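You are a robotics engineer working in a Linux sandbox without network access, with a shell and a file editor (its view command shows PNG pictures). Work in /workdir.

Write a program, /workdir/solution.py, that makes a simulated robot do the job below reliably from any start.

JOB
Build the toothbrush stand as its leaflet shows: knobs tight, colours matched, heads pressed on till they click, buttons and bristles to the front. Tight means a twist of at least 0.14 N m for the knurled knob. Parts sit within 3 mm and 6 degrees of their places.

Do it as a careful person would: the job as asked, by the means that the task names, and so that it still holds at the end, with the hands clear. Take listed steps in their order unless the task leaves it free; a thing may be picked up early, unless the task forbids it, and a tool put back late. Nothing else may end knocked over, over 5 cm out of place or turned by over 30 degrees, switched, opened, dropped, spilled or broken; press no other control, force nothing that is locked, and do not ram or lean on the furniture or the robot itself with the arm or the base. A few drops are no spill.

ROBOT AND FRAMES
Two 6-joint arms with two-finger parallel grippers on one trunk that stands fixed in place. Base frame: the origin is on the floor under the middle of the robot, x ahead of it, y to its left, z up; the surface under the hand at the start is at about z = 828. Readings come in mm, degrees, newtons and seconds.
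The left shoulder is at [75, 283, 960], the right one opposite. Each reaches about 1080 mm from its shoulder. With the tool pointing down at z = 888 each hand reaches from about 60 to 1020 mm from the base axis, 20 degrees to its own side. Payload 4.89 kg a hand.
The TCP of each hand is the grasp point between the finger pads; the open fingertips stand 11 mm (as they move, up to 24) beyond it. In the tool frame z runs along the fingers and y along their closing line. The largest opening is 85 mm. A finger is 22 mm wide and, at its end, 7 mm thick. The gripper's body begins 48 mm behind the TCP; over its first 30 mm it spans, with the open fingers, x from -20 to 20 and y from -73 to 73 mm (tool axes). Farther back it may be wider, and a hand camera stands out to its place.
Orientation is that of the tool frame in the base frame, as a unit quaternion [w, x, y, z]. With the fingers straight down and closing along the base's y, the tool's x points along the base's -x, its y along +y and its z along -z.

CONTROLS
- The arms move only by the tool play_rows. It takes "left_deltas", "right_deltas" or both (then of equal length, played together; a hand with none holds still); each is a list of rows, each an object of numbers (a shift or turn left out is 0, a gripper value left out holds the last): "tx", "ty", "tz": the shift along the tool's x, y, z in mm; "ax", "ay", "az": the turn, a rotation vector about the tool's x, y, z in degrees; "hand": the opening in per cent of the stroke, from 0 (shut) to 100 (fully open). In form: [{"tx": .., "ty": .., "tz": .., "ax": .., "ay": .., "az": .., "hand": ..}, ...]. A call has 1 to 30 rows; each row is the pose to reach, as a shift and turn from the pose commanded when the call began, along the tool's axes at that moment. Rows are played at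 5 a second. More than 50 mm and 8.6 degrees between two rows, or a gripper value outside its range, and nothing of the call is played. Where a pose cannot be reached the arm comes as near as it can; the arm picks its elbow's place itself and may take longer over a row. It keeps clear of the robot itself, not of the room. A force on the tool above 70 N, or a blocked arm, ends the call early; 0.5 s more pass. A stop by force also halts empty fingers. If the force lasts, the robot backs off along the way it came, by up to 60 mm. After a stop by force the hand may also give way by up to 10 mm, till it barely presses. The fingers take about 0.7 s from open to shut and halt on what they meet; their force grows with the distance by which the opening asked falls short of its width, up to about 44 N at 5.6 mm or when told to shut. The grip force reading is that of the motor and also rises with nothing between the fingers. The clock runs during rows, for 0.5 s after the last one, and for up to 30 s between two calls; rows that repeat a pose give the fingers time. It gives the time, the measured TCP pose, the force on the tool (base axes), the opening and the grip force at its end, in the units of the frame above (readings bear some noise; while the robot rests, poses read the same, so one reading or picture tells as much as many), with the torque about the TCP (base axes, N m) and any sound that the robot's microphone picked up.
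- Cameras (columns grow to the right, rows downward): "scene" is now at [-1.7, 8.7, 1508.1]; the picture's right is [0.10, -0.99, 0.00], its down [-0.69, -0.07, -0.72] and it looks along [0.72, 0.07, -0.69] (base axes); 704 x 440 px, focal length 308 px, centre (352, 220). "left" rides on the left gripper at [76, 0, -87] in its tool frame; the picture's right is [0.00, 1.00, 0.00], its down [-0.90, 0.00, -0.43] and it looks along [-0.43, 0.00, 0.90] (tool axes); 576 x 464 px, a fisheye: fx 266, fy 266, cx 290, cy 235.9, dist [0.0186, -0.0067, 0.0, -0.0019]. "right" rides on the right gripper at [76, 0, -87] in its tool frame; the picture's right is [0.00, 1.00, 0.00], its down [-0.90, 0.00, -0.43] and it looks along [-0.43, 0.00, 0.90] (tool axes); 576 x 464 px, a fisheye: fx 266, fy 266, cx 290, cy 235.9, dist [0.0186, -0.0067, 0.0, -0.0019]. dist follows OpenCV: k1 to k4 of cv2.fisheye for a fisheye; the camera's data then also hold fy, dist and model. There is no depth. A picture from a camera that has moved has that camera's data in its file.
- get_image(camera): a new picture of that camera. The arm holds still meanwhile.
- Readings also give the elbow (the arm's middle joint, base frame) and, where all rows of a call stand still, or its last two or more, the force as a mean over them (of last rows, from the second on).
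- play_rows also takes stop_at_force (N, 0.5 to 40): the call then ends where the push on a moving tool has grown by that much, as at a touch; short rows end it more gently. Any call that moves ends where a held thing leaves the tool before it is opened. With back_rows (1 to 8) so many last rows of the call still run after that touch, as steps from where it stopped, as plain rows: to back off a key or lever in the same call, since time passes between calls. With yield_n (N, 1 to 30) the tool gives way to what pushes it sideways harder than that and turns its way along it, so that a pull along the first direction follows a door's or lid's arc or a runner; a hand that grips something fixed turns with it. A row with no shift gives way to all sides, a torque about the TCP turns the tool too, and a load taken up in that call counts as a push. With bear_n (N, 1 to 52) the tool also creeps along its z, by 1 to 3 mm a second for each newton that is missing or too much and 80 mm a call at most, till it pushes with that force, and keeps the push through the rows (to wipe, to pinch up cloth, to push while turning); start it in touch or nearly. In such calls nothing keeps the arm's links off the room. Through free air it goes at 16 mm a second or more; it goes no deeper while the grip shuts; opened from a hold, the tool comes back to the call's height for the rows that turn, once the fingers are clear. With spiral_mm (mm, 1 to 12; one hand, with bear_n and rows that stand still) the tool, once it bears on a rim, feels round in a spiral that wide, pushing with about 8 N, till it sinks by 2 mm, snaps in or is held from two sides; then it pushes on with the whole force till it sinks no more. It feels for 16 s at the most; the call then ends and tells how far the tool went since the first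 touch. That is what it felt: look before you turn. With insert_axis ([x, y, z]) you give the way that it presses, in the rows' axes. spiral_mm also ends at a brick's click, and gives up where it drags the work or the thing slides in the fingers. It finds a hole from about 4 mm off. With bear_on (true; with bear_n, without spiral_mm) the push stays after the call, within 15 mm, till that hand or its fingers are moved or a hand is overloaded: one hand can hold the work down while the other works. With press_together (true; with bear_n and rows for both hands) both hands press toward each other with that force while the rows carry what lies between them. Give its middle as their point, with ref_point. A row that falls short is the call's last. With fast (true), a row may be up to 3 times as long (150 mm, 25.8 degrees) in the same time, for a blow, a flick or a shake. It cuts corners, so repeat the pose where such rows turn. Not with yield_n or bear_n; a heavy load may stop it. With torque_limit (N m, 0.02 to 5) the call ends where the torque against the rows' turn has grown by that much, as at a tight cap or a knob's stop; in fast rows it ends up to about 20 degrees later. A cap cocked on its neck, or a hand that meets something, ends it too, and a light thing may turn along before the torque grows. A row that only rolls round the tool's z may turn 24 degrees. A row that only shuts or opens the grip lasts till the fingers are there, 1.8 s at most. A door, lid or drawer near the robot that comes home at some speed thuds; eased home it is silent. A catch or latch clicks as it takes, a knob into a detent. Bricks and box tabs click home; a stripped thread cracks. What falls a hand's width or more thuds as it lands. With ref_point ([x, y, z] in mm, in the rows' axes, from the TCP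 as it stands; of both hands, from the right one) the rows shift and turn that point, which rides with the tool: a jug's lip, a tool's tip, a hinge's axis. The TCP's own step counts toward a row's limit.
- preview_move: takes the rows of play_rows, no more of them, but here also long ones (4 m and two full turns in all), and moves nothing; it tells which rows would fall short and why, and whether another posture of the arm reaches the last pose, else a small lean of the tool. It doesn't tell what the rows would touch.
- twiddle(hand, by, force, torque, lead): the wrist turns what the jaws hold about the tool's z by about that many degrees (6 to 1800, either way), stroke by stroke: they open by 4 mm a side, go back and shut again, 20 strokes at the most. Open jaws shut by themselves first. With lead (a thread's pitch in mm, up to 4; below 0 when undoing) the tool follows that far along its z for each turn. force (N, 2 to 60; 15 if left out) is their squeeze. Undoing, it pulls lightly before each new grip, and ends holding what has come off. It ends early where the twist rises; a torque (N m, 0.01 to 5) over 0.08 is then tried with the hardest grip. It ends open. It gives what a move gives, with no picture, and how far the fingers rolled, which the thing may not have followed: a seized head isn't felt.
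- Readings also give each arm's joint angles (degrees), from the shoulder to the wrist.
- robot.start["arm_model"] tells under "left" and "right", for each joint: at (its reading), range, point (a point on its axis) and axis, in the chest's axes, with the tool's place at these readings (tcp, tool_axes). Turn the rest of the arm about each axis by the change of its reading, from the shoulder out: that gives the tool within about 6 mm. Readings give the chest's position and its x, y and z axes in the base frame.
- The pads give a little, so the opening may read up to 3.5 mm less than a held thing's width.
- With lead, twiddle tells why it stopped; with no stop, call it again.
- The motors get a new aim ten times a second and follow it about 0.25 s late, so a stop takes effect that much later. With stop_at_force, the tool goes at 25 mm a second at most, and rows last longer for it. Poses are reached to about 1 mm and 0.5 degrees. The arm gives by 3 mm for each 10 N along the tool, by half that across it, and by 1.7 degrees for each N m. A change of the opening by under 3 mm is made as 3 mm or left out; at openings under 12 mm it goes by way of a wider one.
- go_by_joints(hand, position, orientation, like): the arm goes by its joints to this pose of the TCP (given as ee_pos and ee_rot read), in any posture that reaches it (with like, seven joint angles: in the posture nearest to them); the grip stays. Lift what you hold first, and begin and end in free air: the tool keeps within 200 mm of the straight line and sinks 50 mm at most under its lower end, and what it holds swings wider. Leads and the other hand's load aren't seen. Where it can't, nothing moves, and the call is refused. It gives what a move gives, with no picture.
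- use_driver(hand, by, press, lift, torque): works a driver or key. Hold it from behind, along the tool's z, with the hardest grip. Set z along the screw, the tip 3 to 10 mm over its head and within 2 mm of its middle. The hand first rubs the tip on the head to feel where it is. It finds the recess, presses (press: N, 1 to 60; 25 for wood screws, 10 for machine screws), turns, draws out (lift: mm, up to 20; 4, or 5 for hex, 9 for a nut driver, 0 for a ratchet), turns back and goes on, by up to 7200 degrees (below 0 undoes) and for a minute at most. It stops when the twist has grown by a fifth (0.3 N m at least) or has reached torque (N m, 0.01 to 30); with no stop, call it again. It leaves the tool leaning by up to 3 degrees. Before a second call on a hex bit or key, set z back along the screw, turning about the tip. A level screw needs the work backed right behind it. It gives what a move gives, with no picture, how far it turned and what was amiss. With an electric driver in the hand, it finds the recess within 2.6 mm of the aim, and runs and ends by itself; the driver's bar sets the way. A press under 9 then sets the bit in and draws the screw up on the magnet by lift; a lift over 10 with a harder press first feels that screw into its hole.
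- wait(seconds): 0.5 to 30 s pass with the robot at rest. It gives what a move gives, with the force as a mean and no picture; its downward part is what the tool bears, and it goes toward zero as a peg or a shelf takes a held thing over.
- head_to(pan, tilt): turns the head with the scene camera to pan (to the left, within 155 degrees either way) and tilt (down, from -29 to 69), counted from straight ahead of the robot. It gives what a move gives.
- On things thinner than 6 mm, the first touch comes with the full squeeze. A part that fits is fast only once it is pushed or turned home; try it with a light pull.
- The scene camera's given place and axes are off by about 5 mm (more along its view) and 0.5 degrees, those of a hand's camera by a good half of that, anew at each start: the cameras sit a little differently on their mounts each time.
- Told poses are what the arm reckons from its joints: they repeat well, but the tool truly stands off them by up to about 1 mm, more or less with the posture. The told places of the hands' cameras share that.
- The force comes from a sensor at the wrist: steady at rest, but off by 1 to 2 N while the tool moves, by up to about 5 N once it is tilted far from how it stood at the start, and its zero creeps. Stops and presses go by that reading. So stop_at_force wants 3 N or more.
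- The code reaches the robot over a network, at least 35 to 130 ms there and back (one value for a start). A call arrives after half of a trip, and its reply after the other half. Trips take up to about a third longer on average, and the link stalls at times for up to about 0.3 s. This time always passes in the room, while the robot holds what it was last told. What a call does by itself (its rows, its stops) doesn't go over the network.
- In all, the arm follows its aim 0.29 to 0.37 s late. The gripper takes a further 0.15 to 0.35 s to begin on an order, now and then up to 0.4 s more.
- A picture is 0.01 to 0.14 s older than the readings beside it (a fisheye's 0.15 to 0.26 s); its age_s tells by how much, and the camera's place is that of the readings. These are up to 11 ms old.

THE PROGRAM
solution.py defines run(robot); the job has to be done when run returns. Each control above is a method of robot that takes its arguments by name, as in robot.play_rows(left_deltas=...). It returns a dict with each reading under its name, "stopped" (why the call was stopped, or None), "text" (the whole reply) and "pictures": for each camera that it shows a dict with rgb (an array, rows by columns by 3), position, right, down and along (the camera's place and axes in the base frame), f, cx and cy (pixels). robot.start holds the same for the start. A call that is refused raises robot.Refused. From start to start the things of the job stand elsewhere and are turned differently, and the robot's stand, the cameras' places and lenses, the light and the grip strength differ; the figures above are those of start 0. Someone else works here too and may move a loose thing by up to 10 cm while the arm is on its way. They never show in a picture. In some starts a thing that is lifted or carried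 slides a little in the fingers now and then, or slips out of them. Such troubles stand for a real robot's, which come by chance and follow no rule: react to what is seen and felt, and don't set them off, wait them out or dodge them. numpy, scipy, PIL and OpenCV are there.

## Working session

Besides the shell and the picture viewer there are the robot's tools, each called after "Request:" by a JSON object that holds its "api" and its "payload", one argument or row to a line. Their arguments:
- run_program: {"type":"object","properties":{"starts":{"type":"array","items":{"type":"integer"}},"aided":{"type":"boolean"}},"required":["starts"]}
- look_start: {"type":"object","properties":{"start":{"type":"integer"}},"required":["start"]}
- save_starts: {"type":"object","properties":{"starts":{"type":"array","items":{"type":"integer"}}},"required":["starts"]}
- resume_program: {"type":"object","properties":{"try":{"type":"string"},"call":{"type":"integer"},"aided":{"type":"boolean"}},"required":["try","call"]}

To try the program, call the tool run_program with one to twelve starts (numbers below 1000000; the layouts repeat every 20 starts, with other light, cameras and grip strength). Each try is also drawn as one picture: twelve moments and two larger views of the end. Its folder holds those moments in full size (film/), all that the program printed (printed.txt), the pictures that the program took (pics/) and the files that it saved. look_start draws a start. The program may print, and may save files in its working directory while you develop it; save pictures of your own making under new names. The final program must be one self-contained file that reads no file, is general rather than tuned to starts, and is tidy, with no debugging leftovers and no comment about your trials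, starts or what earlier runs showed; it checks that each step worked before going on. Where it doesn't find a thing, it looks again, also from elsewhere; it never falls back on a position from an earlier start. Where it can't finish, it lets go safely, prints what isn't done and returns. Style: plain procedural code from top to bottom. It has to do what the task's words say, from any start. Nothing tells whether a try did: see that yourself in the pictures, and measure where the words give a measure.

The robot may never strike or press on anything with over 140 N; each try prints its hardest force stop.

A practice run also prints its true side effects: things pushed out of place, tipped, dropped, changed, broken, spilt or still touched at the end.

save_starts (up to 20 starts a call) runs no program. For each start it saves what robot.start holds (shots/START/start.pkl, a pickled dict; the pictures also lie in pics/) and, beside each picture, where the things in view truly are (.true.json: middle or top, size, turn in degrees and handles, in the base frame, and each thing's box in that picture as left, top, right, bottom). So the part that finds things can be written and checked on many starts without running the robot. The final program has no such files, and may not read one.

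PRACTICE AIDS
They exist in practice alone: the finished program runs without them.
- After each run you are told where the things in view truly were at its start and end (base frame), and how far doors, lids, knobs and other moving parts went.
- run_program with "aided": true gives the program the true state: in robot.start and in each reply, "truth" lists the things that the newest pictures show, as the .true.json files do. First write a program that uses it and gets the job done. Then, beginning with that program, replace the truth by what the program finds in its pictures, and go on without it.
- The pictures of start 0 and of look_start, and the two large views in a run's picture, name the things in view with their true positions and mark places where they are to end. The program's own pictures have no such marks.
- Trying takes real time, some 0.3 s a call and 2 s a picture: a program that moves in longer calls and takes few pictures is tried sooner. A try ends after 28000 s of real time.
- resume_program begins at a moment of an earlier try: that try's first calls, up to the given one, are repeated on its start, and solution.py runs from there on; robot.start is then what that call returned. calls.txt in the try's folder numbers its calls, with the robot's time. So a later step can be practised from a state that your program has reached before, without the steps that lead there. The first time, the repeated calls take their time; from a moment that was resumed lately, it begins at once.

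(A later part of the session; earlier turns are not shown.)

```bash
cd /workdir; cat src/f_find.py src/g_survey.py
```

```text
# ---------------------------------------------------------------- finding the parts

def blend(views, grid, name):
    """How well the named colour fits at the grid's points, averaged over the views that see them."""
    total, seen = 0.03, 0.1
    for view in views:
        free = sample(view, grid, "free")
        total, seen = total + sample(view, grid, name) * free, seen + free
    return smooth(total / seen, 1)


def floor_grid(centre, spread, cell):
    grid = level_grid(centre, spread, spread, cell)
    grid[..., 2] = floor_under(grid)
    return grid


def peaks(grid, score, apart, least):
    """The best few places on a grid, some way apart."""
    score, found = score.copy(), []
    while len(found) < 6 and score.max() > least:
        found.append((grid.reshape(-1, 3)[score.argmax()].copy(), score.max()))
        score[np.linalg.norm((grid - found[-1][0])[..., :2], axis=2) < apart] = -1
    return found


def spot_tray(views, near, colour):
    """A tray of the given colour."""
    grid = level_grid(np.r_[near[:2], state["table"] + TRAY_RIM - 4], 270, 300, 3.0)
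    inside = blend(views, grid, colour)
    outside = 1 - inside
    rim = [(sign * TRAY_HALF[0], across, sign, 0) for sign in (-1, 1) for across in (-80, -50, -20, 10, 30)]
    rim += [(along, -TRAY_HALF[1], 0, -1) for along in range(-105, 106, 30)]
    probes = [(layer, along + out * x, across + out * y)
              for along, across, x, y in rim for layer, out in ((inside, -7), (outside, 6))]
    at, yaw, score = match(grid, probes, range(-120, -59, 2))
    return {"at": np.r_[at[:2], state["table"]], "yaw": yaw} if score > 0.7 else None


def room_beside(views, tray):
    """How far from the tray's middle the bare counter reaches on the leaflet's side."""
    grid = level_grid(np.array([-200.0, 0, 0]), 54, 70, 2.0)[::-1]
    bare = blend(views, tray["at"] + grid @ yaw_axes(tray["yaw"]).T, "wood").mean(1)
    return -grid[np.argmax(np.r_[bare[:-1] < 0.7, True]), 0, 0] - 3


def spot_plate(views, near, spread):
    """Where the plate may be if it lies level, its foot as high as the given point."""
    grid = level_grid(near + UP * SIZE["plate"][1], spread + 130, spread + 130, 2.5)
    wood = blend(views, grid, "bamboo")
    bare = 1 - wood
    probes = [(wood, along, across) for along in (-115, -92, -45, 0, 45, 92, 115) for across in (-19, 19)]
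    probes += [(bare, along, across) for along in (-92, -30, 30, 92) for across in (-31, 31)]
    probes += [(bare, along, across) for along in (-127, 127) + DISCS for across in (-4, 4)]
    at, yaw, score = match(grid, probes, range(-180, 0, 3))
    return [(at - UP * SIZE["plate"][1], yaw_axes(yaw))] if score > 0.6 else []


def body_likeness(views, part, feet, axis):
    """How well a handle, head or beaker with its foot at each of the points fits the views."""
    profile = np.array(PROFILE[part["kind"]])
    colour = part.get("colour", "teal")
    heights = {"handle": (35, 55, 108, 122), "head": (4, 14, 26), "beaker": (8, 42, 78)}[part["kind"]]
    total, seen = 0.0, 0.3
    for view in views:
        for height in heights:
            centres = feet + height * axis
            aside = unit(np.cross(axis, centres - view["place"]))
            inner, outer = 0.5 * np.interp(height, *profile.T) * aside, (SIZE[part["kind"]][0] + 5) * aside
            fit = sum(sample(view, centres + side * inner, colour) - 0.7 * sample(view, centres + side * outer, colour)
                      for side in (-1, 1)) / 2
            free = sample(view, centres, "free")
            total, seen = total + fit * free, seen + free
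    return smooth(total / seen, 1)


def top_likeness(views, kind, feet):
    """How well the top of a spacer, knob or beaker with its foot at each of the points fits the views.

    A steel top is brighter than the tray, and less colourful than the counter.
    """
    cell = feet[1, 0, 0] - feet[0, 0, 0]
    inner, outer = {"spacer": (3.9, 7.8), "knob": (-1, 9.7), "beaker": (23.5, 28.0)}[kind]
    radii = np.linalg.norm(level_grid(np.zeros(3), round(outer + 3), round(outer + 3), cell), axis=2)
    pattern = (np.clip(outer - radii + 0.5, 0, 1) * np.clip(radii - inner + 0.5, 0, 1)).astype(np.float32)
    pattern -= pattern.mean()
    tops, total, seen = feet + UP * SIZE[kind][1], 0.01, 0.04
    for view in views:
        free, rgb = sample(view, tops, "free"), sample(view, tops)
        if kind == "beaker":
            marks = [rgb[..., 1] * sample(view, tops, "teal")]
        else:
            marks = [rgb.min(2), np.clip(0.6 - 1.2 * np.ptp(rgb, axis=2), 0, 1) ** 2]
        total, seen = total + np.sqrt(np.clip(marks, 0, 0.75)) * free, seen + free
    scores = []
    for layer in total / seen:
        picture = np.pad(layer.astype(np.float32), len(pattern) // 2, mode="edge")
        contrast = cv2.matchTemplate(picture, pattern, cv2.TM_CCORR) / (pattern ** 2).sum()
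        scores.append(cv2.matchTemplate(picture, pattern, cv2.TM_CCOEFF_NORMED) * np.clip(contrast / 0.12, 0, 1))
    return np.where(floor_under(feet) == state["table"] + TRAY_FLOOR, scores[0], np.max(scores, 0))


def ruled_out(part, at, axes):
    """Whether the part, put there, would be inside something else or where it was twice sought in vain."""
    points = at + np.outer((0.5, 0.75), axes[:, 2]) * SIZE[part["kind"]][1]
    return (distances(points, obstacles([part])).min() < -2
            or sum(np.linalg.norm(points[0] - miss) < 8 for miss in part.get("missed", ())) > 1)


def spot_upright(views, part, near, spread, perches):
    """Where the part may stand, on the floor or at any of the given heights above it; the likeliest place first."""
    kind, found = part["kind"], []
    slim = kind in ("handle", "head")
    for perch in perches:
        feet = floor_grid(near, spread + SIZE[kind][0] + 4, 2.0 if slim else 1.0) + UP * perch
        likeness = body_likeness(views, part, feet, UP) if slim else top_likeness(views, kind, feet)
        found += peaks(feet, likeness, SIZE[kind][0] + 5, 0.25 if kind in PROFILE else 0.4)
    axes = yaw_axes(yaw_of(part) if "axes" in part else -90.0)
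    return [(foot, axes) for foot, _ in sorted(found, key=lambda peak: -peak[1])]


def find_upright(views, part, near, spread, perches=(0,)):
    """Looks for the part standing near a point; notes where it is and returns whether it was found."""
    kind = part["kind"]
    if kind == "plate":
        guesses = spot_plate(views, near, spread)
        play = (8, 8, 15, 8, 8, 5) if part.get("fallen") and len(views) > 1 else (8, 8, 5, 0.3, 0.3, 5)
    else:
        guesses = spot_upright(views, part, near, spread, perches)
        play = (8, 8, 4, 6, 6, 0) if kind == "beaker" and part.get("fallen") else (8, 8, 4 * (len(perches) > 1), 0, 0, 0)
    steel, lost = kind in ("spacer", "knob"), part.get("lost")
    fits = [fit_outline(views, outline_of(dict(part, axes=axes)), at, axes, play, (3, 1.5) if steel else (8, 4, 2))
            for at, axes in guesses]
    least = 0.52 if lost and (steel or kind == "head") else 0.4
    fits = [fit for fit in fits if fit[2] > least and not ruled_out(part, *fit[:2])]
    if fits:
        at, axes, _, _ = max(fits, key=lambda fit: fit[2]) if lost else fits[0]
        if kind != "plate" and at[2] < floor_under(at) + 3:
            at[2] = floor_under(at)
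        part.update(at=at, axes=axes)
    return bool(fits)


def find_standing(views, part, near, spread):
    """Looks for the part near a point, where it may also have come to rest on a rim or on the stand."""
    if part["kind"] == "plate":
        return any(find_upright(views, part, np.r_[near[:2], state["table"] + height], spread) for height in (12, 88))
    return find_upright(views, part, near, spread, (0, 7, 14))


def streak_likeness(layers, kind, direction):
    """How well the streaky shine of a spacer or knob that lies that way fits each view's layers at each point."""
    length, half = SIZE[kind][1], {"spacer": 5.0, "knob": 7.5}[kind]
    offsets = level_grid(np.zeros(3), length // 2 + 14, length // 2 + 14, 1.0) @ yaw_axes(direction)
    along, across = np.abs(offsets[..., 0]), np.abs(offsets[..., 1])
    zones = [(along < length / 2 - 1) & (across < half) & (side * offsets[..., 1] >= 0) & (end * offsets[..., 0] >= 0)
             for side in (-1, 1) for end in (-1, 1)]
    zones.append((np.abs(along - length / 2 - 9) < 4) & (across < half))
    zones.append((along < length / 2) & (np.abs(across - half - 9) < 2))
    c, s, _ = heading(direction)
    total, seen = 0.0, 0.3
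    for slope_x, slope_y, grey, free in layers:
        crosswise, lengthwise = np.minimum(np.abs([slope_y * c - slope_x * s, slope_x * c + slope_y * s]) / 0.12, 1)
        total, seen = total + (crosswise - 1.5 * lengthwise) * grey * free, seen + free
    means = [cv2.filter2D((total / seen).astype(np.float32), -1, (zone / zone.sum()).astype(np.float32)) for zone in zones]
    return np.min(means[:4], 0) - np.maximum(np.max(means[4:], 0), 0)


def spot_lying(views, part, near, spread):
    """Where the part may lie on its side: its middle and the way its axis points."""
    kind = part["kind"]
    radius, length = SIZE[kind]
    grid = floor_grid(near, spread + length / 2, 2.0 if kind in PROFILE else 1.0) + UP * radius
    if kind not in PROFILE:
        layers = []
        for view in views:
            slopes = np.gradient(smooth(np.sqrt(np.clip(sample(view, grid).mean(2), 0, 1)), 0.6))
            layers.append((*slopes, sample(view, grid, "grey"), sample(view, grid, "free")))
        directions = np.arange(0, 180, 6 if kind == "spacer" else 10)
        scores = np.array([streak_likeness(layers, kind, direction) for direction in directions])
        ways = directions[scores.argmax(0)].ravel()
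        return [(at, ways[np.linalg.norm(grid - at, axis=2).argmin()], score)
                for at, score in peaks(grid, scores.max(0), length, 0.13)]
    heights, radii = np.array(PROFILE[kind]).T
    inside = blend(views, grid, part.get("colour", "teal"))
    outside = 1 - inside
    probes = [(outside, height - length / 2, across) for height in (-7, heights[-1] + 12) for across in (-3, 0, 3)]
    for height in np.linspace(4, heights[-1] - 4, 7):
        for side in (-1, 1):
            radius = np.interp(height, heights, radii)
            probes.append((inside, height - length / 2, side * 0.5 * radius))
            probes.append((outside, height - length / 2, side * (radius + 5)))
    found = []
    for _ in range(3):
        at, direction, score = match(grid, probes, range(0, 360, 6))
        if score < 0.68:
            break
        found.append((at, direction, score))
        inside[np.linalg.norm((grid - at)[..., :2], axis=2) < length / 2] = 0
    return found


def find_lying(views, part, near, spread):
    """Looks for the part lying near a point; notes where it is and returns whether it was found."""
    kind = part["kind"]
    length = SIZE[kind][1]
    for middle, direction, _ in spot_lying(views, part, near, spread) if kind != "plate" else ():
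        axes = lying_axes(direction)
        fits = [(middle - axes[:, 2] * length / 2, axes, 1.0, 0)]
        if kind in PROFILE:
            other_end = fits[0][0] + axes[:, 2] * (PROFILE[kind][-1][0] + 2), lying_axes(direction + 180)
            fits = [fit_outline(views, outline_of(dict(part, axes=axes)), *guess, (8, 8, 6, 10, 10, 10), (8, 5, 3, 1.5))
                    for guess in (fits[0][:2], other_end)]
        at, axes, share, _ = max(fits, key=lambda fit: fit[3])
        if share > 0.45 and not ruled_out(part, at, axes):
            part.update(at=at, axes=axes)
            return True
    return False


def end_darkness(views, part, height):
    """How dark the middle of one end of a part looks, from 0 to 1; middling if no view shows that end."""
    outward = part["axes"][:, 2] * (1 if height else -1)
    centre = part["at"] + height * part["axes"][:, 2]
    points = circle(centre, 0.15 * SIZE[part["kind"]][0], 8, part["axes"])[0][None]
    around = circle(centre, 0.65 * SIZE[part["kind"]][0], 16, part["axes"])[0][None]
    if part["kind"] == "beaker":
        around = circle(middle_of(part), SIZE["beaker"][0], 16, part["axes"])[0][None]
    shares = [sample(view, points).mean() / (np.median(sample(view, around).mean(2)) + 0.02) for view in views
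              if unit(view["place"] - centre) @ outward > 0.3 and sample(view, points, "free").min() > 0.5]
    return 1 - min(np.median(shares), 1) if shares else 0.3


def bristle_yaw(views, part):
    """The yaw of an upright head; None if the views do not show its bristles."""
    ways = np.array([heading(angle) for angle in range(0, 360, 2)])
    grid = part["at"] + np.array([60, 61.5, 63])[:, None, None] * UP + 10 * ways
    total, seen = 0.0, 0.2
    for view in views:
        weight = sample(view, grid, "free") * np.clip(4 * (unit(view["place"] - grid) * ways).sum(2) - 0.6, 0, 1)
        total, seen = total + (sample(view, grid, "bristle") * weight).sum(0), seen + weight.sum(0)
    share = total / seen
    score = np.mean([np.roll(share, step) for step in range(-9, 10)], 0) - np.mean(
        [np.roll(share, side * step) for step in range(14, 24) for side in (-1, 1)], 0)
    if score.max() < 0.15:
        return None
    steps = score.argmax() + np.arange(-15, 16)
    weights = np.maximum(share[steps % 180] - 0.25 * score.max(), 0)
    return wrap(2 * (weights @ steps) / weights.sum() + 90)


def label_yaw(views, part):
    """The yaw of an upright handle; None if the views do not show its button and label."""
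    def outline(*seen):
        return [limbs(*seen, PROFILE["handle"], 66) + (part["colour"], None)] + label_outline(*seen)

    best, most = None, 20
    for view, turn in itertools.product(views, range(-45, 46, 15)):
        sight = unit(view["place"] - middle_of(part))
        if sight[2] < 0.92:
            at, axes, _, _ = fit_outline([view], outline, part["at"], yaw_axes(bearing(sight) + 90 + turn),
                                         (1.5, 1.5, 1.5, 0.5, 0.5, 15), (2.5, 2, 1.2))
            count = fit_outline([view], label_outline, at, axes, np.zeros(6), (1.2,))[3]
            if count > most and -axes[:, 1] @ heading(bearing(sight)) > 0.6:
                best, most = bearing(axes[:, 0]), count
    return best


# ---------------------------------------------------------------- surveying

CALIBRATION_LOOKS = ((0, 0, 170), (0, -28, 140), (70, 0, 115), (100, 22, 120),
                     (0, 12, 115), (-70, 25, 120), (-120, 0, 115), (-40, -15, 125))
TRAY_LOOKS = {"left": ((0, 0, 150), (70, 0, 150), (-20, -20, 170)),
              "right": ((0, -20, 190), (40, -30, 170), (-40, -30, 170))}
SEARCH_LOOKS = ((0, -15, 200), (65, 0, 180), (-50, -20, 180))
SEAT_LOOKS = ((40, -20, 120), (-40, -20, 120))
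CLOSE_LOOKS = ((135, -25, 120), (45, -25, 120), (0, 10, 110), (-45, -25, 120), (-135, -25, 120))


def find_base():
    """Finds the base roughly, with the head's camera or else with a hand's."""
    base = spot_base(make_view(state["robot"].start["pictures"]["scene"]))
    for hand, sideways in (("right", 0), ("left", 0), ("right", -200), ("left", 200)):
        if base is None:
            base = spot_base(look_around(hand, (720, sideways, state["table"]), ((0, 0, 330),))[0])
    if base is None:
        raise Trouble("the base was not found")
    state["base"] = base


def calibrate(hand):
    """Looks at the discs from many sides to find the camera's true place on the hand."""
    for _ in range(3):
        views = look_around(hand, on_base(0), CALIBRATION_LOOKS[:1])
        state["base"] = spot_base(views[0]) or state["base"]
        if fit_mount(hand, views + look_around(hand, on_base(0), CALIBRATION_LOOKS[1:])):
            return
    raise Trouble("the base could not be measured")


def survey_tray(hand, colour, parts):
    """Finds the tray on the hand's side of the base, and the parts in it."""
    views, tray = [], None
    for aside, ahead in ((280, 0), (340, -90), (220, 90)):
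        if tray is None:
            point = on_base(36) + (ahead, SIDE[hand] * aside, 0)
            views += look_around(hand, point, ((0, -10, 270),))
            tray = spot_tray(views, point, colour)
    if tray is None:
        raise Trouble("the %s tray was not found" % hand)
    state["trays"][hand] = tray
    if hand == "left":
        tray["room"] = room_beside(views, tray)
    views = look_around(hand, tray["at"] + UP * (10 if hand == "left" else 60), TRAY_LOOKS[hand])
    for part in parts:
        near = tray["at"] + UP * (TRAY_RIM if part["kind"] == "plate" else 0)
        part["last seen"] = near
        part["lost"] = not find_upright(views, part, near, 140)
        if part["kind"] in HOLDERS and not part["lost"]:
            state["holders"].append(post(part["at"], *HOLDERS[part["kind"]]))


def face_by_row(parts):
    """Handles and heads that stand in a row in their tray face across that row."""
    standing = [part for part in parts if "at" in part]
    tray = yaw_axes(state["trays"]["right"]["yaw"])
    slopes = []
    for first, second in itertools.combinations(standing, 2):
        along, across, _ = (first["at"] - second["at"]) @ tray
        if first["kind"] == second["kind"] and abs(across) < 0.1 * abs(along):
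            slopes.append(np.degrees(np.arctan(across / along)))
    for part in standing:
        part["axes"] = tray @ yaw_axes(np.median(slopes) if slopes else 0.0)


def survey():
    """Calibrates both hands' cameras on the base and finds the trays and all the parts."""
    brushes = parts_of("handle") + parts_of("head")
    others = [part for kind in ("plate", "beaker", "spacer", "knob") for part in parts_of(kind)]
    find_base()
    calibrate("right")
    survey_tray("right", "grey", brushes)
    face_by_row(brushes)
    calibrate("left")
    survey_tray("left", "black", others)
    for part in state["parts"]:
        if part["lost"]:
            search(part)


def nearer_hand(point):
    spare = {hand: arm_shape(hand, make_pose(np.r_[point[:2], state["table"] + 200], 0))[0] for hand in state["mount"]}
    return state["working"] if spare[state["working"]] > 60 else max(spare, key=spare.get)


def examine(part):
    """Looks at a roughly found part from all round: just where it is, which end is which, where it faces."""
    kind, middle = part["kind"], middle_of(part)
    views, blocks = look_around(nearer_hand(middle), middle, CLOSE_LOOKS), obstacles([part])
    views = [view for view in views if distances(np.linspace(view["place"], middle + 8 * UP, 60), blocks).min() > 0] or views
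    if not (find_standing(views, part, middle, 25) or find_lying(views, part, middle, 25)):
        part.setdefault("missed", []).append(middle)
        return False
    if kind == "knob" or (kind == "beaker" and not upright(part)):
        foot, top = (end_darkness(views, part, height) for height in (0, SIZE[kind][1]))
        if (top > foot) == (kind == "knob"):
            turn_over(part)
    moved = part.get("fallen") or np.linalg.norm(part["at"] - part["last seen"]) > 4
    if kind in ("handle", "head") and upright(part) and moved:
        yaw = (label_yaw if kind == "handle" else bristle_yaw)(views, part)
        part["axes"] = part["axes"] if yaw is None else yaw_axes(yaw)
    return True


def search(part):
    """Looks for a part where it was last seen, then all over the work area; returns whether it was found."""
    last = part["last seen"] = part.pop("at", part["last seen"])
    sweep = [on_base(36) + (ahead, aside, 0) for ahead in (-140, 90) for aside in (-460, -230, 0, 230, 420)]
    for point in [last] + sorted(sweep, key=lambda point: np.linalg.norm(point - last)):
        point = np.r_[point[:2], state["table"] + 40]
        try:
            views = look_around(nearer_hand(point), point, SEARCH_LOOKS)
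            if any(find(views, part, point, 150) and examine(part) for find in (find_standing, find_lying)):
                part.update(lost=False, fallen=not upright(part))
                return True
        except Trouble as trouble:
            print("Looking elsewhere:", trouble)
        part.pop("at", None)
    return False


def follow_stand(views, guesses=()):
    """Measures the stand anew, from where it was and from any guesses; returns whether the views showed it."""
    base = state["base"]
    before = base["at"], yaw_axes(base["yaw"])
    fits = [fit_outline(views, stand_outline, *guess, (8, 8, 0, 0, 0, 3), (6, 3, 1.5)) for guess in (before, *guesses)]
    at, axes, _, count = max(fits, key=lambda fit: fit[3])
    if count < 45:
        return False
    base["at"], base["yaw"] = at, bearing(axes[:, 0])
    for part in state["parts"]:
        if part.get("placed"):
            part["at"] = at + axes @ before[1].T @ (part["at"] - before[0])
            part["axes"] = axes @ before[1].T @ part["axes"]
    return True


def locate_stand(hand):
    """Looks for the stand from farther off, in case it has been moved; returns the views taken."""
    views, level = [], UP * SEAT["plate"][0]
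    for yaw in (0, 50, -50):
        views += look_around(hand, on_base(36) + level + (30, 0, 0), ((yaw, -20, 170),))
        if parts_of("plate", placed=True):
            ends = heading(state["base"]["yaw"])
            guesses = [(at - level, yaw_axes(bearing(axes[:, 0] * (axes[:, 0] @ ends))))
                       for at, axes in spot_plate(views, on_base(0) + level, 110)]
        else:
            guesses = [(base["at"], yaw_axes(base["yaw"])) for base in [spot_base(views[-1])] if base]
        if follow_stand(views, guesses):
            break
    return views
```

```bash
cd /workdir; cat src/h_plan.py src/j_main.py src/dev.txt
```

```text
# ---------------------------------------------------------------- choosing a grip
# A grip is the foot and the axes of a part in the tool frame. A target is the point where the
# foot is to end, how far above it the way down begins, the yaws allowed (None: any) and the
# part's lean (0: it stands, 90 either way: it lies).

def wide(part):
    """The opening with which the fingers pass the part."""
    usual = 14 if part["kind"] in ("handle", "head") else 18
    return GRASP[part["kind"]][2] + (9 if part.get("cramped") else usual)


def grasps(part):
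    """The poses from which the part could be taken, each with how awkward it is."""
    kind, at, axes = part["kind"], part["at"], part["axes"]
    height, depth, width = GRASP[kind]
    radius, length = SIZE[kind]
    lying = abs(axes[2, 2]) < 0.7
    if kind == "plate":
        options = [((along, 0, height), abs(along) / 40, bearing(way * axes[:, 0]),
                    tilt - np.degrees(np.arcsin(way * axes[2, 0])))
                   for along in (0, -45, 45, -70, 70) for way in (-1, 1) for tilt in (0, -10, 10)]
    elif upright(part):
        row = yaw_of(part) if kind == "head" else rim_through(part)  # the fingers have to close along this
        yaws = yaw_of(part) + np.arange(0, 360, 15) if row is None else (row - 90, row + 90)
        tilts = (0, -10, 10, -20, 20, -30, 30, -38) + (38, 46) * part.get("cramped", False)
        options = [((0, 0, height), 0, yaw, tilt) for tilt in tilts for yaw in yaws]
    elif lying:
        options = [((0, 0, height), number, bearing(way * axes[:, 2]), tilt) for way in (-1, 1)
                   for number, height in enumerate(FALLEN_GRASPS[kind]) for tilt in range(-35, 56, 10)]
    else:
        options = [((0, 0, length - height), 0, yaw, tilt) for yaw in range(0, 360, 30) for tilt in (-35, 55)]
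    beyond = fingertip(width) - depth if kind == "plate" or upright(part) else 2.0
    floor = floor_under(middle_of(part))
    asides = (0, -5, 5) if part.get("cramped") else (0,)  # how far off the pads' middle the part may be
    for offset, cost, yaw, tilt in options:
        point = at + axes @ offset
        corner = beyond * np.cos(np.radians(tilt)) + 11 * abs(np.sin(np.radians(tilt)))
        point[2] = corner + max(floor + 2.5, point[2] - (3 + 0.45 * radius if lying else corner))
        for yaw, aside in itertools.product(wrap(yaw) + np.array([-360, 0, 360]), asides):
            if abs(yaw) < 200:
                pose = make_pose(point + aside * heading(yaw), yaw, tilt)
                pose[:3] -= (fingertip(width) - beyond) * tool_axes(pose)[:, 2]
                yield pose, cost + (not lying) * abs(tilt) / 15 + (yaw / 100) ** 2 + abs(aside) / 5


def grip_at(part, place, axes):
    return axes.T @ (part["at"] - place), axes.T @ part["axes"]


def pose_for(grip, foot, yaw, lean=0.0):
    """The pose with that yaw in which the gripped part stands upright, or leans, with its foot at the point."""
    offset, axes = grip
    pose = make_pose(foot, yaw, wrap(np.degrees(np.arctan2(axes[0, 2], -axes[2, 2])) + lean))
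    pose[:3] -= tool_axes(pose) @ offset
    return pose


def tool_yaws(grip, yaws):
    """The tool's yaws that give the gripped part one of the yaws allowed."""
    if yaws is None:
        return np.arange(-180.0, 181.0, 15.0)
    own = bearing(tool_axes(pose_for(grip, np.zeros(3), 0)) @ grip[1][:, 0])
    options = np.add.outer(wrap(np.array(yaws) - own), (-360, 0, 360)).ravel()
    return options[np.abs(options) < 200]


def rating(hand, pose, rise, balls, blocks):
    """What it costs in reach, room and tilt to come down on a pose; infinite if it can't be done."""
    spare = min(arm_shape(hand, pose)[0], arm_shape(hand, raised(pose, rise))[0])
    if abs(pose[4]) > 70 or spare < 2 or clearance(hand, pose, balls, blocks)[1] < 1.5:
        return np.inf
    gap = min(clearance(hand, raised(pose, height), balls, blocks)[1] for height in (12, 40))
    return np.inf if gap < 3 else max(0, 25 - spare) / 15 + max(0, 14 - gap) / 3 + (pose[4] / 42) ** 2


def clear_height(part, pose):
    """How far above a grasp the fingertips are clear of the part's top."""
    radius, height = SIZE[part["kind"]]
    top = middle_of(part)[2] + max(height / 2 * abs(part["axes"][2, 2]), radius)
    return max(30.0, top + 42 - pose[2])


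def best_placing(hand, part, grip, targets, blocks, start_yaw, limit=np.inf):
    """The cheapest way to bring a gripped part to one of the targets: cost, target, tool yaw."""
    best = (limit, None, None)
    for number, (foot, rise, yaws, lean) in enumerate(targets):
        balls = gripper_shape(wide(part))
        if lean:
            balls = np.r_[balls, load_shape(dict(part, grip=grip))]
        options = [(0.15 * number + (yaw / 100) ** 2 + abs(yaw - start_yaw) / 200, yaw) for yaw in tool_yaws(grip, yaws)]
        for cost, yaw in sorted(options):
            if cost < best[0]:
                cost += rating(hand, pose_for(grip, foot, yaw, lean), rise + 12, balls, blocks)
                best = min(best, (cost, targets[number], yaw), key=lambda option: option[0])
    return best


def times_tried(part, pose):
    """How often the part has been reached for in much this way."""
    return sum(np.linalg.norm(pose[:3] - tried[:3]) < 12 and abs(wrap(2 * (pose[3] - tried[3]))) < 50
               and abs(pose[4] - tried[4]) < 15 for tried in part.get("tried", ()))


def choose_grip(part, targets):
    """The best hand, grasp pose, target and yaw at the target; None if there is no way."""
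    blocks = obstacles([part])
    options = [(cost + 0.8 * (hand != state["working"]) + 3 * times_tried(part, pose), hand, pose)
               for pose, cost in grasps(part) for hand in state["mount"]]
    best, plan, hopeless = np.inf, None, set()
    for cost, hand, pose in sorted(options, key=lambda option: option[0]):
        if cost >= best:
            break
        if (hand, pose[4]) in hopeless:
            continue
        cost += rating(hand, pose, clear_height(part, pose), gripper_shape(wide(part)), blocks)
        if cost < best:
            grip = grip_at(part, pose[:3], tool_axes(pose))
            more, target, yaw = best_placing(hand, part, grip, targets, blocks, pose[3], best - cost)
            if target is not None:
                best, plan = cost + more, (hand, pose, target, yaw)
            elif plan is None and part["kind"] in ("spacer", "knob", "beaker") and upright(part):
                hopeless.add((hand, pose[4]))
    return plan


def pressing_pose(hand, point):
    """Where the hand's shut fingers can hold the tray down, as near the point as may be."""
    blocks = obstacles()
    spots = level_grid(point, 140, 140, 10.0).reshape(-1, 3)
    spots[:, 2] = floor_under(spots)
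    spots = spots[(spots[:, 2] == state["table"] + TRAY_FLOOR) & (distances(spots + UP * 16, blocks).min(0) > 12)]
    for spot in sorted(spots, key=lambda spot: np.linalg.norm(spot - point)):
        outward = bearing(spot - state["shoulder"][hand])
        for tilt, turn in itertools.product((0, -20, -35, -43, -50), (0, -15, 15)):
            pose = make_pose(spot + UP * (4 - 11 * np.sin(np.radians(tilt))), outward + turn, tilt)
            pose[:3] -= fingertip(0) * tool_axes(pose)[:, 2]
            if rating(hand, pose, 40, gripper_shape(0), blocks) < np.inf:
                return pose
    raise Trouble("there is no way to hold the tray down")


def seat_target(part):
    """The part's place on the stand."""
    kind, yaw = part["kind"], state["base"]["yaw"]
    height, entry = SEAT[kind]
    yaws = {"plate": (yaw, yaw + 180), "handle": (yaw,), "head": (yaw,)}.get(kind)
    return on_base(part["along"], height), entry, yaws, 0


def resting_targets(part, lying=False):
    """Free places on the counter in front of the base, where either hand can take a part up again."""
    left, right = (state["trays"][hand]["at"] for hand in ("left", "right"))
    blocks = obstacles([part])[1:]
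    spots = np.array([left + share * (right - left) + (ahead, 0, 0)
                      for share in np.arange(0.25, 0.76, 0.05) for ahead in (-110, -85, -60, -30, 0, 30)])
    room = distances(spots + UP * 10, blocks).min(0) - SIZE[part["kind"]][0]
    merit = np.minimum(room, 50) - 0.1 * np.abs(spots[:, 1])
    spots = [spots[number] for number in np.argsort(-merit)[:6] if room[number] > 15]
    if lying:
        return [(spot + UP * (SIZE[part["kind"]][0] + 4), 15.0, None, lean) for spot in spots for lean in (-90, 90)]
    return [(spot, 15.0, None, 0) for spot in spots]


# ---------------------------------------------------------------- the job

def begin(robot):
    state.clear()
    start, hands = robot.start, ("left", "right")
    parts = [{"kind": kind} for kind in ("spacer", "spacer", "plate", "knob", "knob")]
    parts += [{"kind": kind, "colour": colour} for kind in ("handle", "head") for colour in COLOURS]
    state.update(robot=robot, reply=start, parts=parts + [{"kind": "beaker"}], shapes={}, trays={}, holders=[], busy=[],
                 table=828.0, working=None, mount={hand: np.zeros(6) for hand in hands},
                 shoulder={hand: np.add(start["chest position"], start["arm_model"][hand]["point"][0]) for hand in hands})


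def awkwardness(part):
    """Orders like parts: the one that is easier to get at is taken first."""
    if part["lost"]:
        return np.inf
    blocks, balls = obstacles([part]), gripper_shape(wide(part))
    room = max((clearance("left", pose, balls, blocks)[1] for pose, _ in grasps(part) if abs(pose[4]) < 5), default=0)
    return 100 * (rim_through(part) is not None) - min(room, 8) - 0.001 * part["at"][0]


def build():
    """The leaflet's steps. What rests on a part that is missing is left out."""
    survey()
    rods = sorted(RODS, key=lambda along: -on_base(along)[1])
    for kind, places in (("spacer", rods), ("plate", [0.0]), ("knob", rods)):
        for along, part in zip(places, sorted(parts_of(kind), key=awkwardness)):
            install(part, along)
            if not part.get("placed"):
                return
    discs = sorted(zip(DISCS, state["base"]["colours"]), key=lambda disc: -on_base(disc[0])[1])
    for along, colour in discs:
        install(parts_of("handle", colour=colour)[0], along)
    for along, colour in discs:
        if parts_of("handle", colour=colour, placed=True):
            install(parts_of("head", colour=colour)[0], along)
    install(parts_of("beaker")[0], RING)


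def withdraw():
    """Puts down what is still held and takes the hand out of the way."""
    for part in state["parts"]:
        if part.get("held"):
            shift(part["held"], UP * (state["table"] - in_hand(part)[2]), stop_at_force=4)
            let_go(part)
    park(state["working"])


def run(robot):
    begin(robot)
    for stage in (build, withdraw):
        try:
            stage()
        except Exception as trouble:  # whatever went wrong, the hands are to be left empty and clear
            print("Stopped:", trouble)
    missing = [name_of(part) for part in state["parts"] if not part.get("done")]
    print("Not done: " + ", ".join(missing) if missing else "The stand is built.")


import pickle,inspect as _insp,time as _time
OUT=open('out.txt','w'); KEPT=[]; FITS=[]
def say(*a): _print(f"{state['reply']['time']:6.1f}",*a,file=OUT); OUT.flush()
def r1(x,n=1): return np.round(np.asarray(x,float),n).tolist()
def dump(): pickle.dump(dict(views=KEPT,truth=state['robot'].start.get('truth'),mount=state['mount'],trays=state['trays'],table=state['table']),open('data.pkl','wb'))
def look(camera):
    r=state["robot"].get_image(camera=camera); picture=r["pictures"][camera]; state['LT']=r.get('truth')
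    v=make_view(picture) if camera == "scene" else hand_view(camera, picture)
    k={a:b for a,b in v.items() if a not in('rgb','free')}
    k.update(png=cv2.imencode('.png',picture['rgb'],[cv2.IMWRITE_PNG_COMPRESSION,1])[1],free=np.packbits(v['free']>0),truth=r.get('truth'),hand=camera,time=state['reply']['time'],
             tag='/'.join(f.function for f in _insp.stack(0)[1:3]),part=state.get('DEVPART'),parts=pickle.loads(pickle.dumps(state['parts'])),base=dict(state.get('base',{})))
    KEPT.append(k); return v
def true_of(part):
    c=[t for t in (state.get('LT') or []) if part['kind'] in t['name'] and part.get('colour','') in t['name'] and 'tray' not in t['name']]
    if not c or 'at' not in part: return ''
    mid=part['at']+part['axes'][:,2]*SIZE[part['kind']][1]/2
    t=min(c,key=lambda t:np.linalg.norm(t['centre']-mid))
    return f"err {r1(mid-t['centre'])} yaw {wrap(yaw_of(part)-t['yaw']):.1f} lean {np.degrees(np.arccos(min(1,part['axes'][2,2]))):.1f}/{t['tilt']}"
def fits():
    s=' '.join(f'{a:.2f}({b})' for a,b in (FITS if len(FITS)<7 else FITS[:3]+FITS[-3:])); FITS.clear(); return s
def hook(name,after):
    f=globals()[name]
    def g(*a,**k):
        try: r=f(*a,**k)
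        except Trouble as e: say('  !',name,e,fits()); raise
        after(r,*a,**k); return r
    globals()[name]=g
def status(h): return f"{r1(pose_of(h))} F={r1(force_on(h))} op={opening_of(h):.1f}"
def _call(r,name,**k):
    extra=[l for l in r['text'].split('\n') if l and not any(l.startswith(p) for p in('time','left_','right_','chest','head ','truth','left joints allow','right joints allow'))]
    extra=[l for l in extra if 'changed by as much as was asked' not in l]
    if extra: say('    >',name,extra)
    if name=='twiddle': say('    twiddled',status(k['hand']),r[k['hand']+'_ft_torque'])
hook('call',_call)
LAST=[None]
hook('fit_outline',lambda r,*a,**k:(FITS.append((r[2],r[3])),LAST.__setitem__(0,r[0])))
hook('fit_mount',lambda r,h,v:(FITS.clear(),say('mount',h,r,r1(state['mount'][h],2),r1(state['base']['at']),round(state['base']['yaw'],2))))
hook('spot_tray',lambda r,*a:say('tray',r and (r1(r['at']),r['yaw'])))
hook('find_upright',lambda r,v,p,*a:say(' find',name_of(p),r,r1(p.get('at',0)),true_of(p),fits(),f'v{len(KEPT)-1}'))
hook('measure_grip',lambda r,v,p:say(' grip',r1(p['grip'][0]),true_of(p),fits(),f'v{len(KEPT)-1}'))
hook('follow_stand',lambda r,*a:say(' stand',r,r1(state['base']['at']),round(state['base']['yaw'],2),fits()))
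hook('inspect',lambda r,v,p:say(' inspect',name_of(p),p['placed'],p['done'],r1(p['at']-seat_target(p)[0]),true_of(p),'z',round(LAST[0][2]-seat_target(p)[0][2],1),fits(),f'v{len(KEPT)-1}'))
hook('aim',lambda r,v,p:p['kind']=='head' and say(' aim',r1(r-seat_target(p)[0]),fits()))
hook('find_lying',lambda r,v,p,*a:say(' lying',name_of(p),r,r1(p.get('at',0)),r1(p['axes'][:,2],2) if r else '',true_of(p),fits(),f'v{len(KEPT)-1}'))
hook('examine',lambda r,p:say(' examined',r,true_of(p),r1(p['axes'][:,2],2)))
hook('choose_grip',lambda r,p,t:say(' plan',r and (r[0],r1(r[1],0),round(r[3]),r1(r[2][0],0),r[2][3])))
hook('poise',lambda r,p,f,*a:say(' poise miss',r1(f-in_hand(p)),status(p['held'])))
hook('feel_down',lambda r,p,l,f:say(' down',f,'N left',round(r,1),status(p['held'])))
hook('take',lambda r,h,*a:say(' took',r,status(h)))
hook('roll',lambda r,h,by,**k:k and say('  roll',round(by),status(h),r[h+'_ft_torque'],r[h+'_gripper_force']))
hook('press_head',lambda r,p:say(' pressed',status(p['held'])))
hook('label_yaw',lambda r,v,p:(FITS.clear(),say(' label',None if r is None else round(wrap(r-state['base']['yaw']),1),true_of(dict(p,axes=yaw_axes(r or 0))),f'v{len(KEPT)-1}')))
hook('bristle_yaw',lambda r,v,p:say(' facing',r,true_of(dict(p,axes=yaw_axes(r or 0)))))
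hook('travel',lambda r,*a,**k:None)
_print=print
def print(*a,**k):
    if not k: say('PRINT',*a)
    if isinstance(a[-1],Exception) and not isinstance(a[-1],Trouble): say('BUG',''.join(__import__('traceback').format_exception(a[-1])))
    _print(*a,**k)
_install=install
def install(part,along):
    state['DEVPART']=[p is part for p in state['parts']].index(True); say('INSTALL',name_of(part),along,f'cpu {_time.process_time():.0f}'); _install(part,along); dump()
_recover=recover
def recover(part): say('RECOVER',status(state['working'])); _recover(part)
_run=run
def run(robot):
    try: _run(robot); say('END')
    finally: dump()
```

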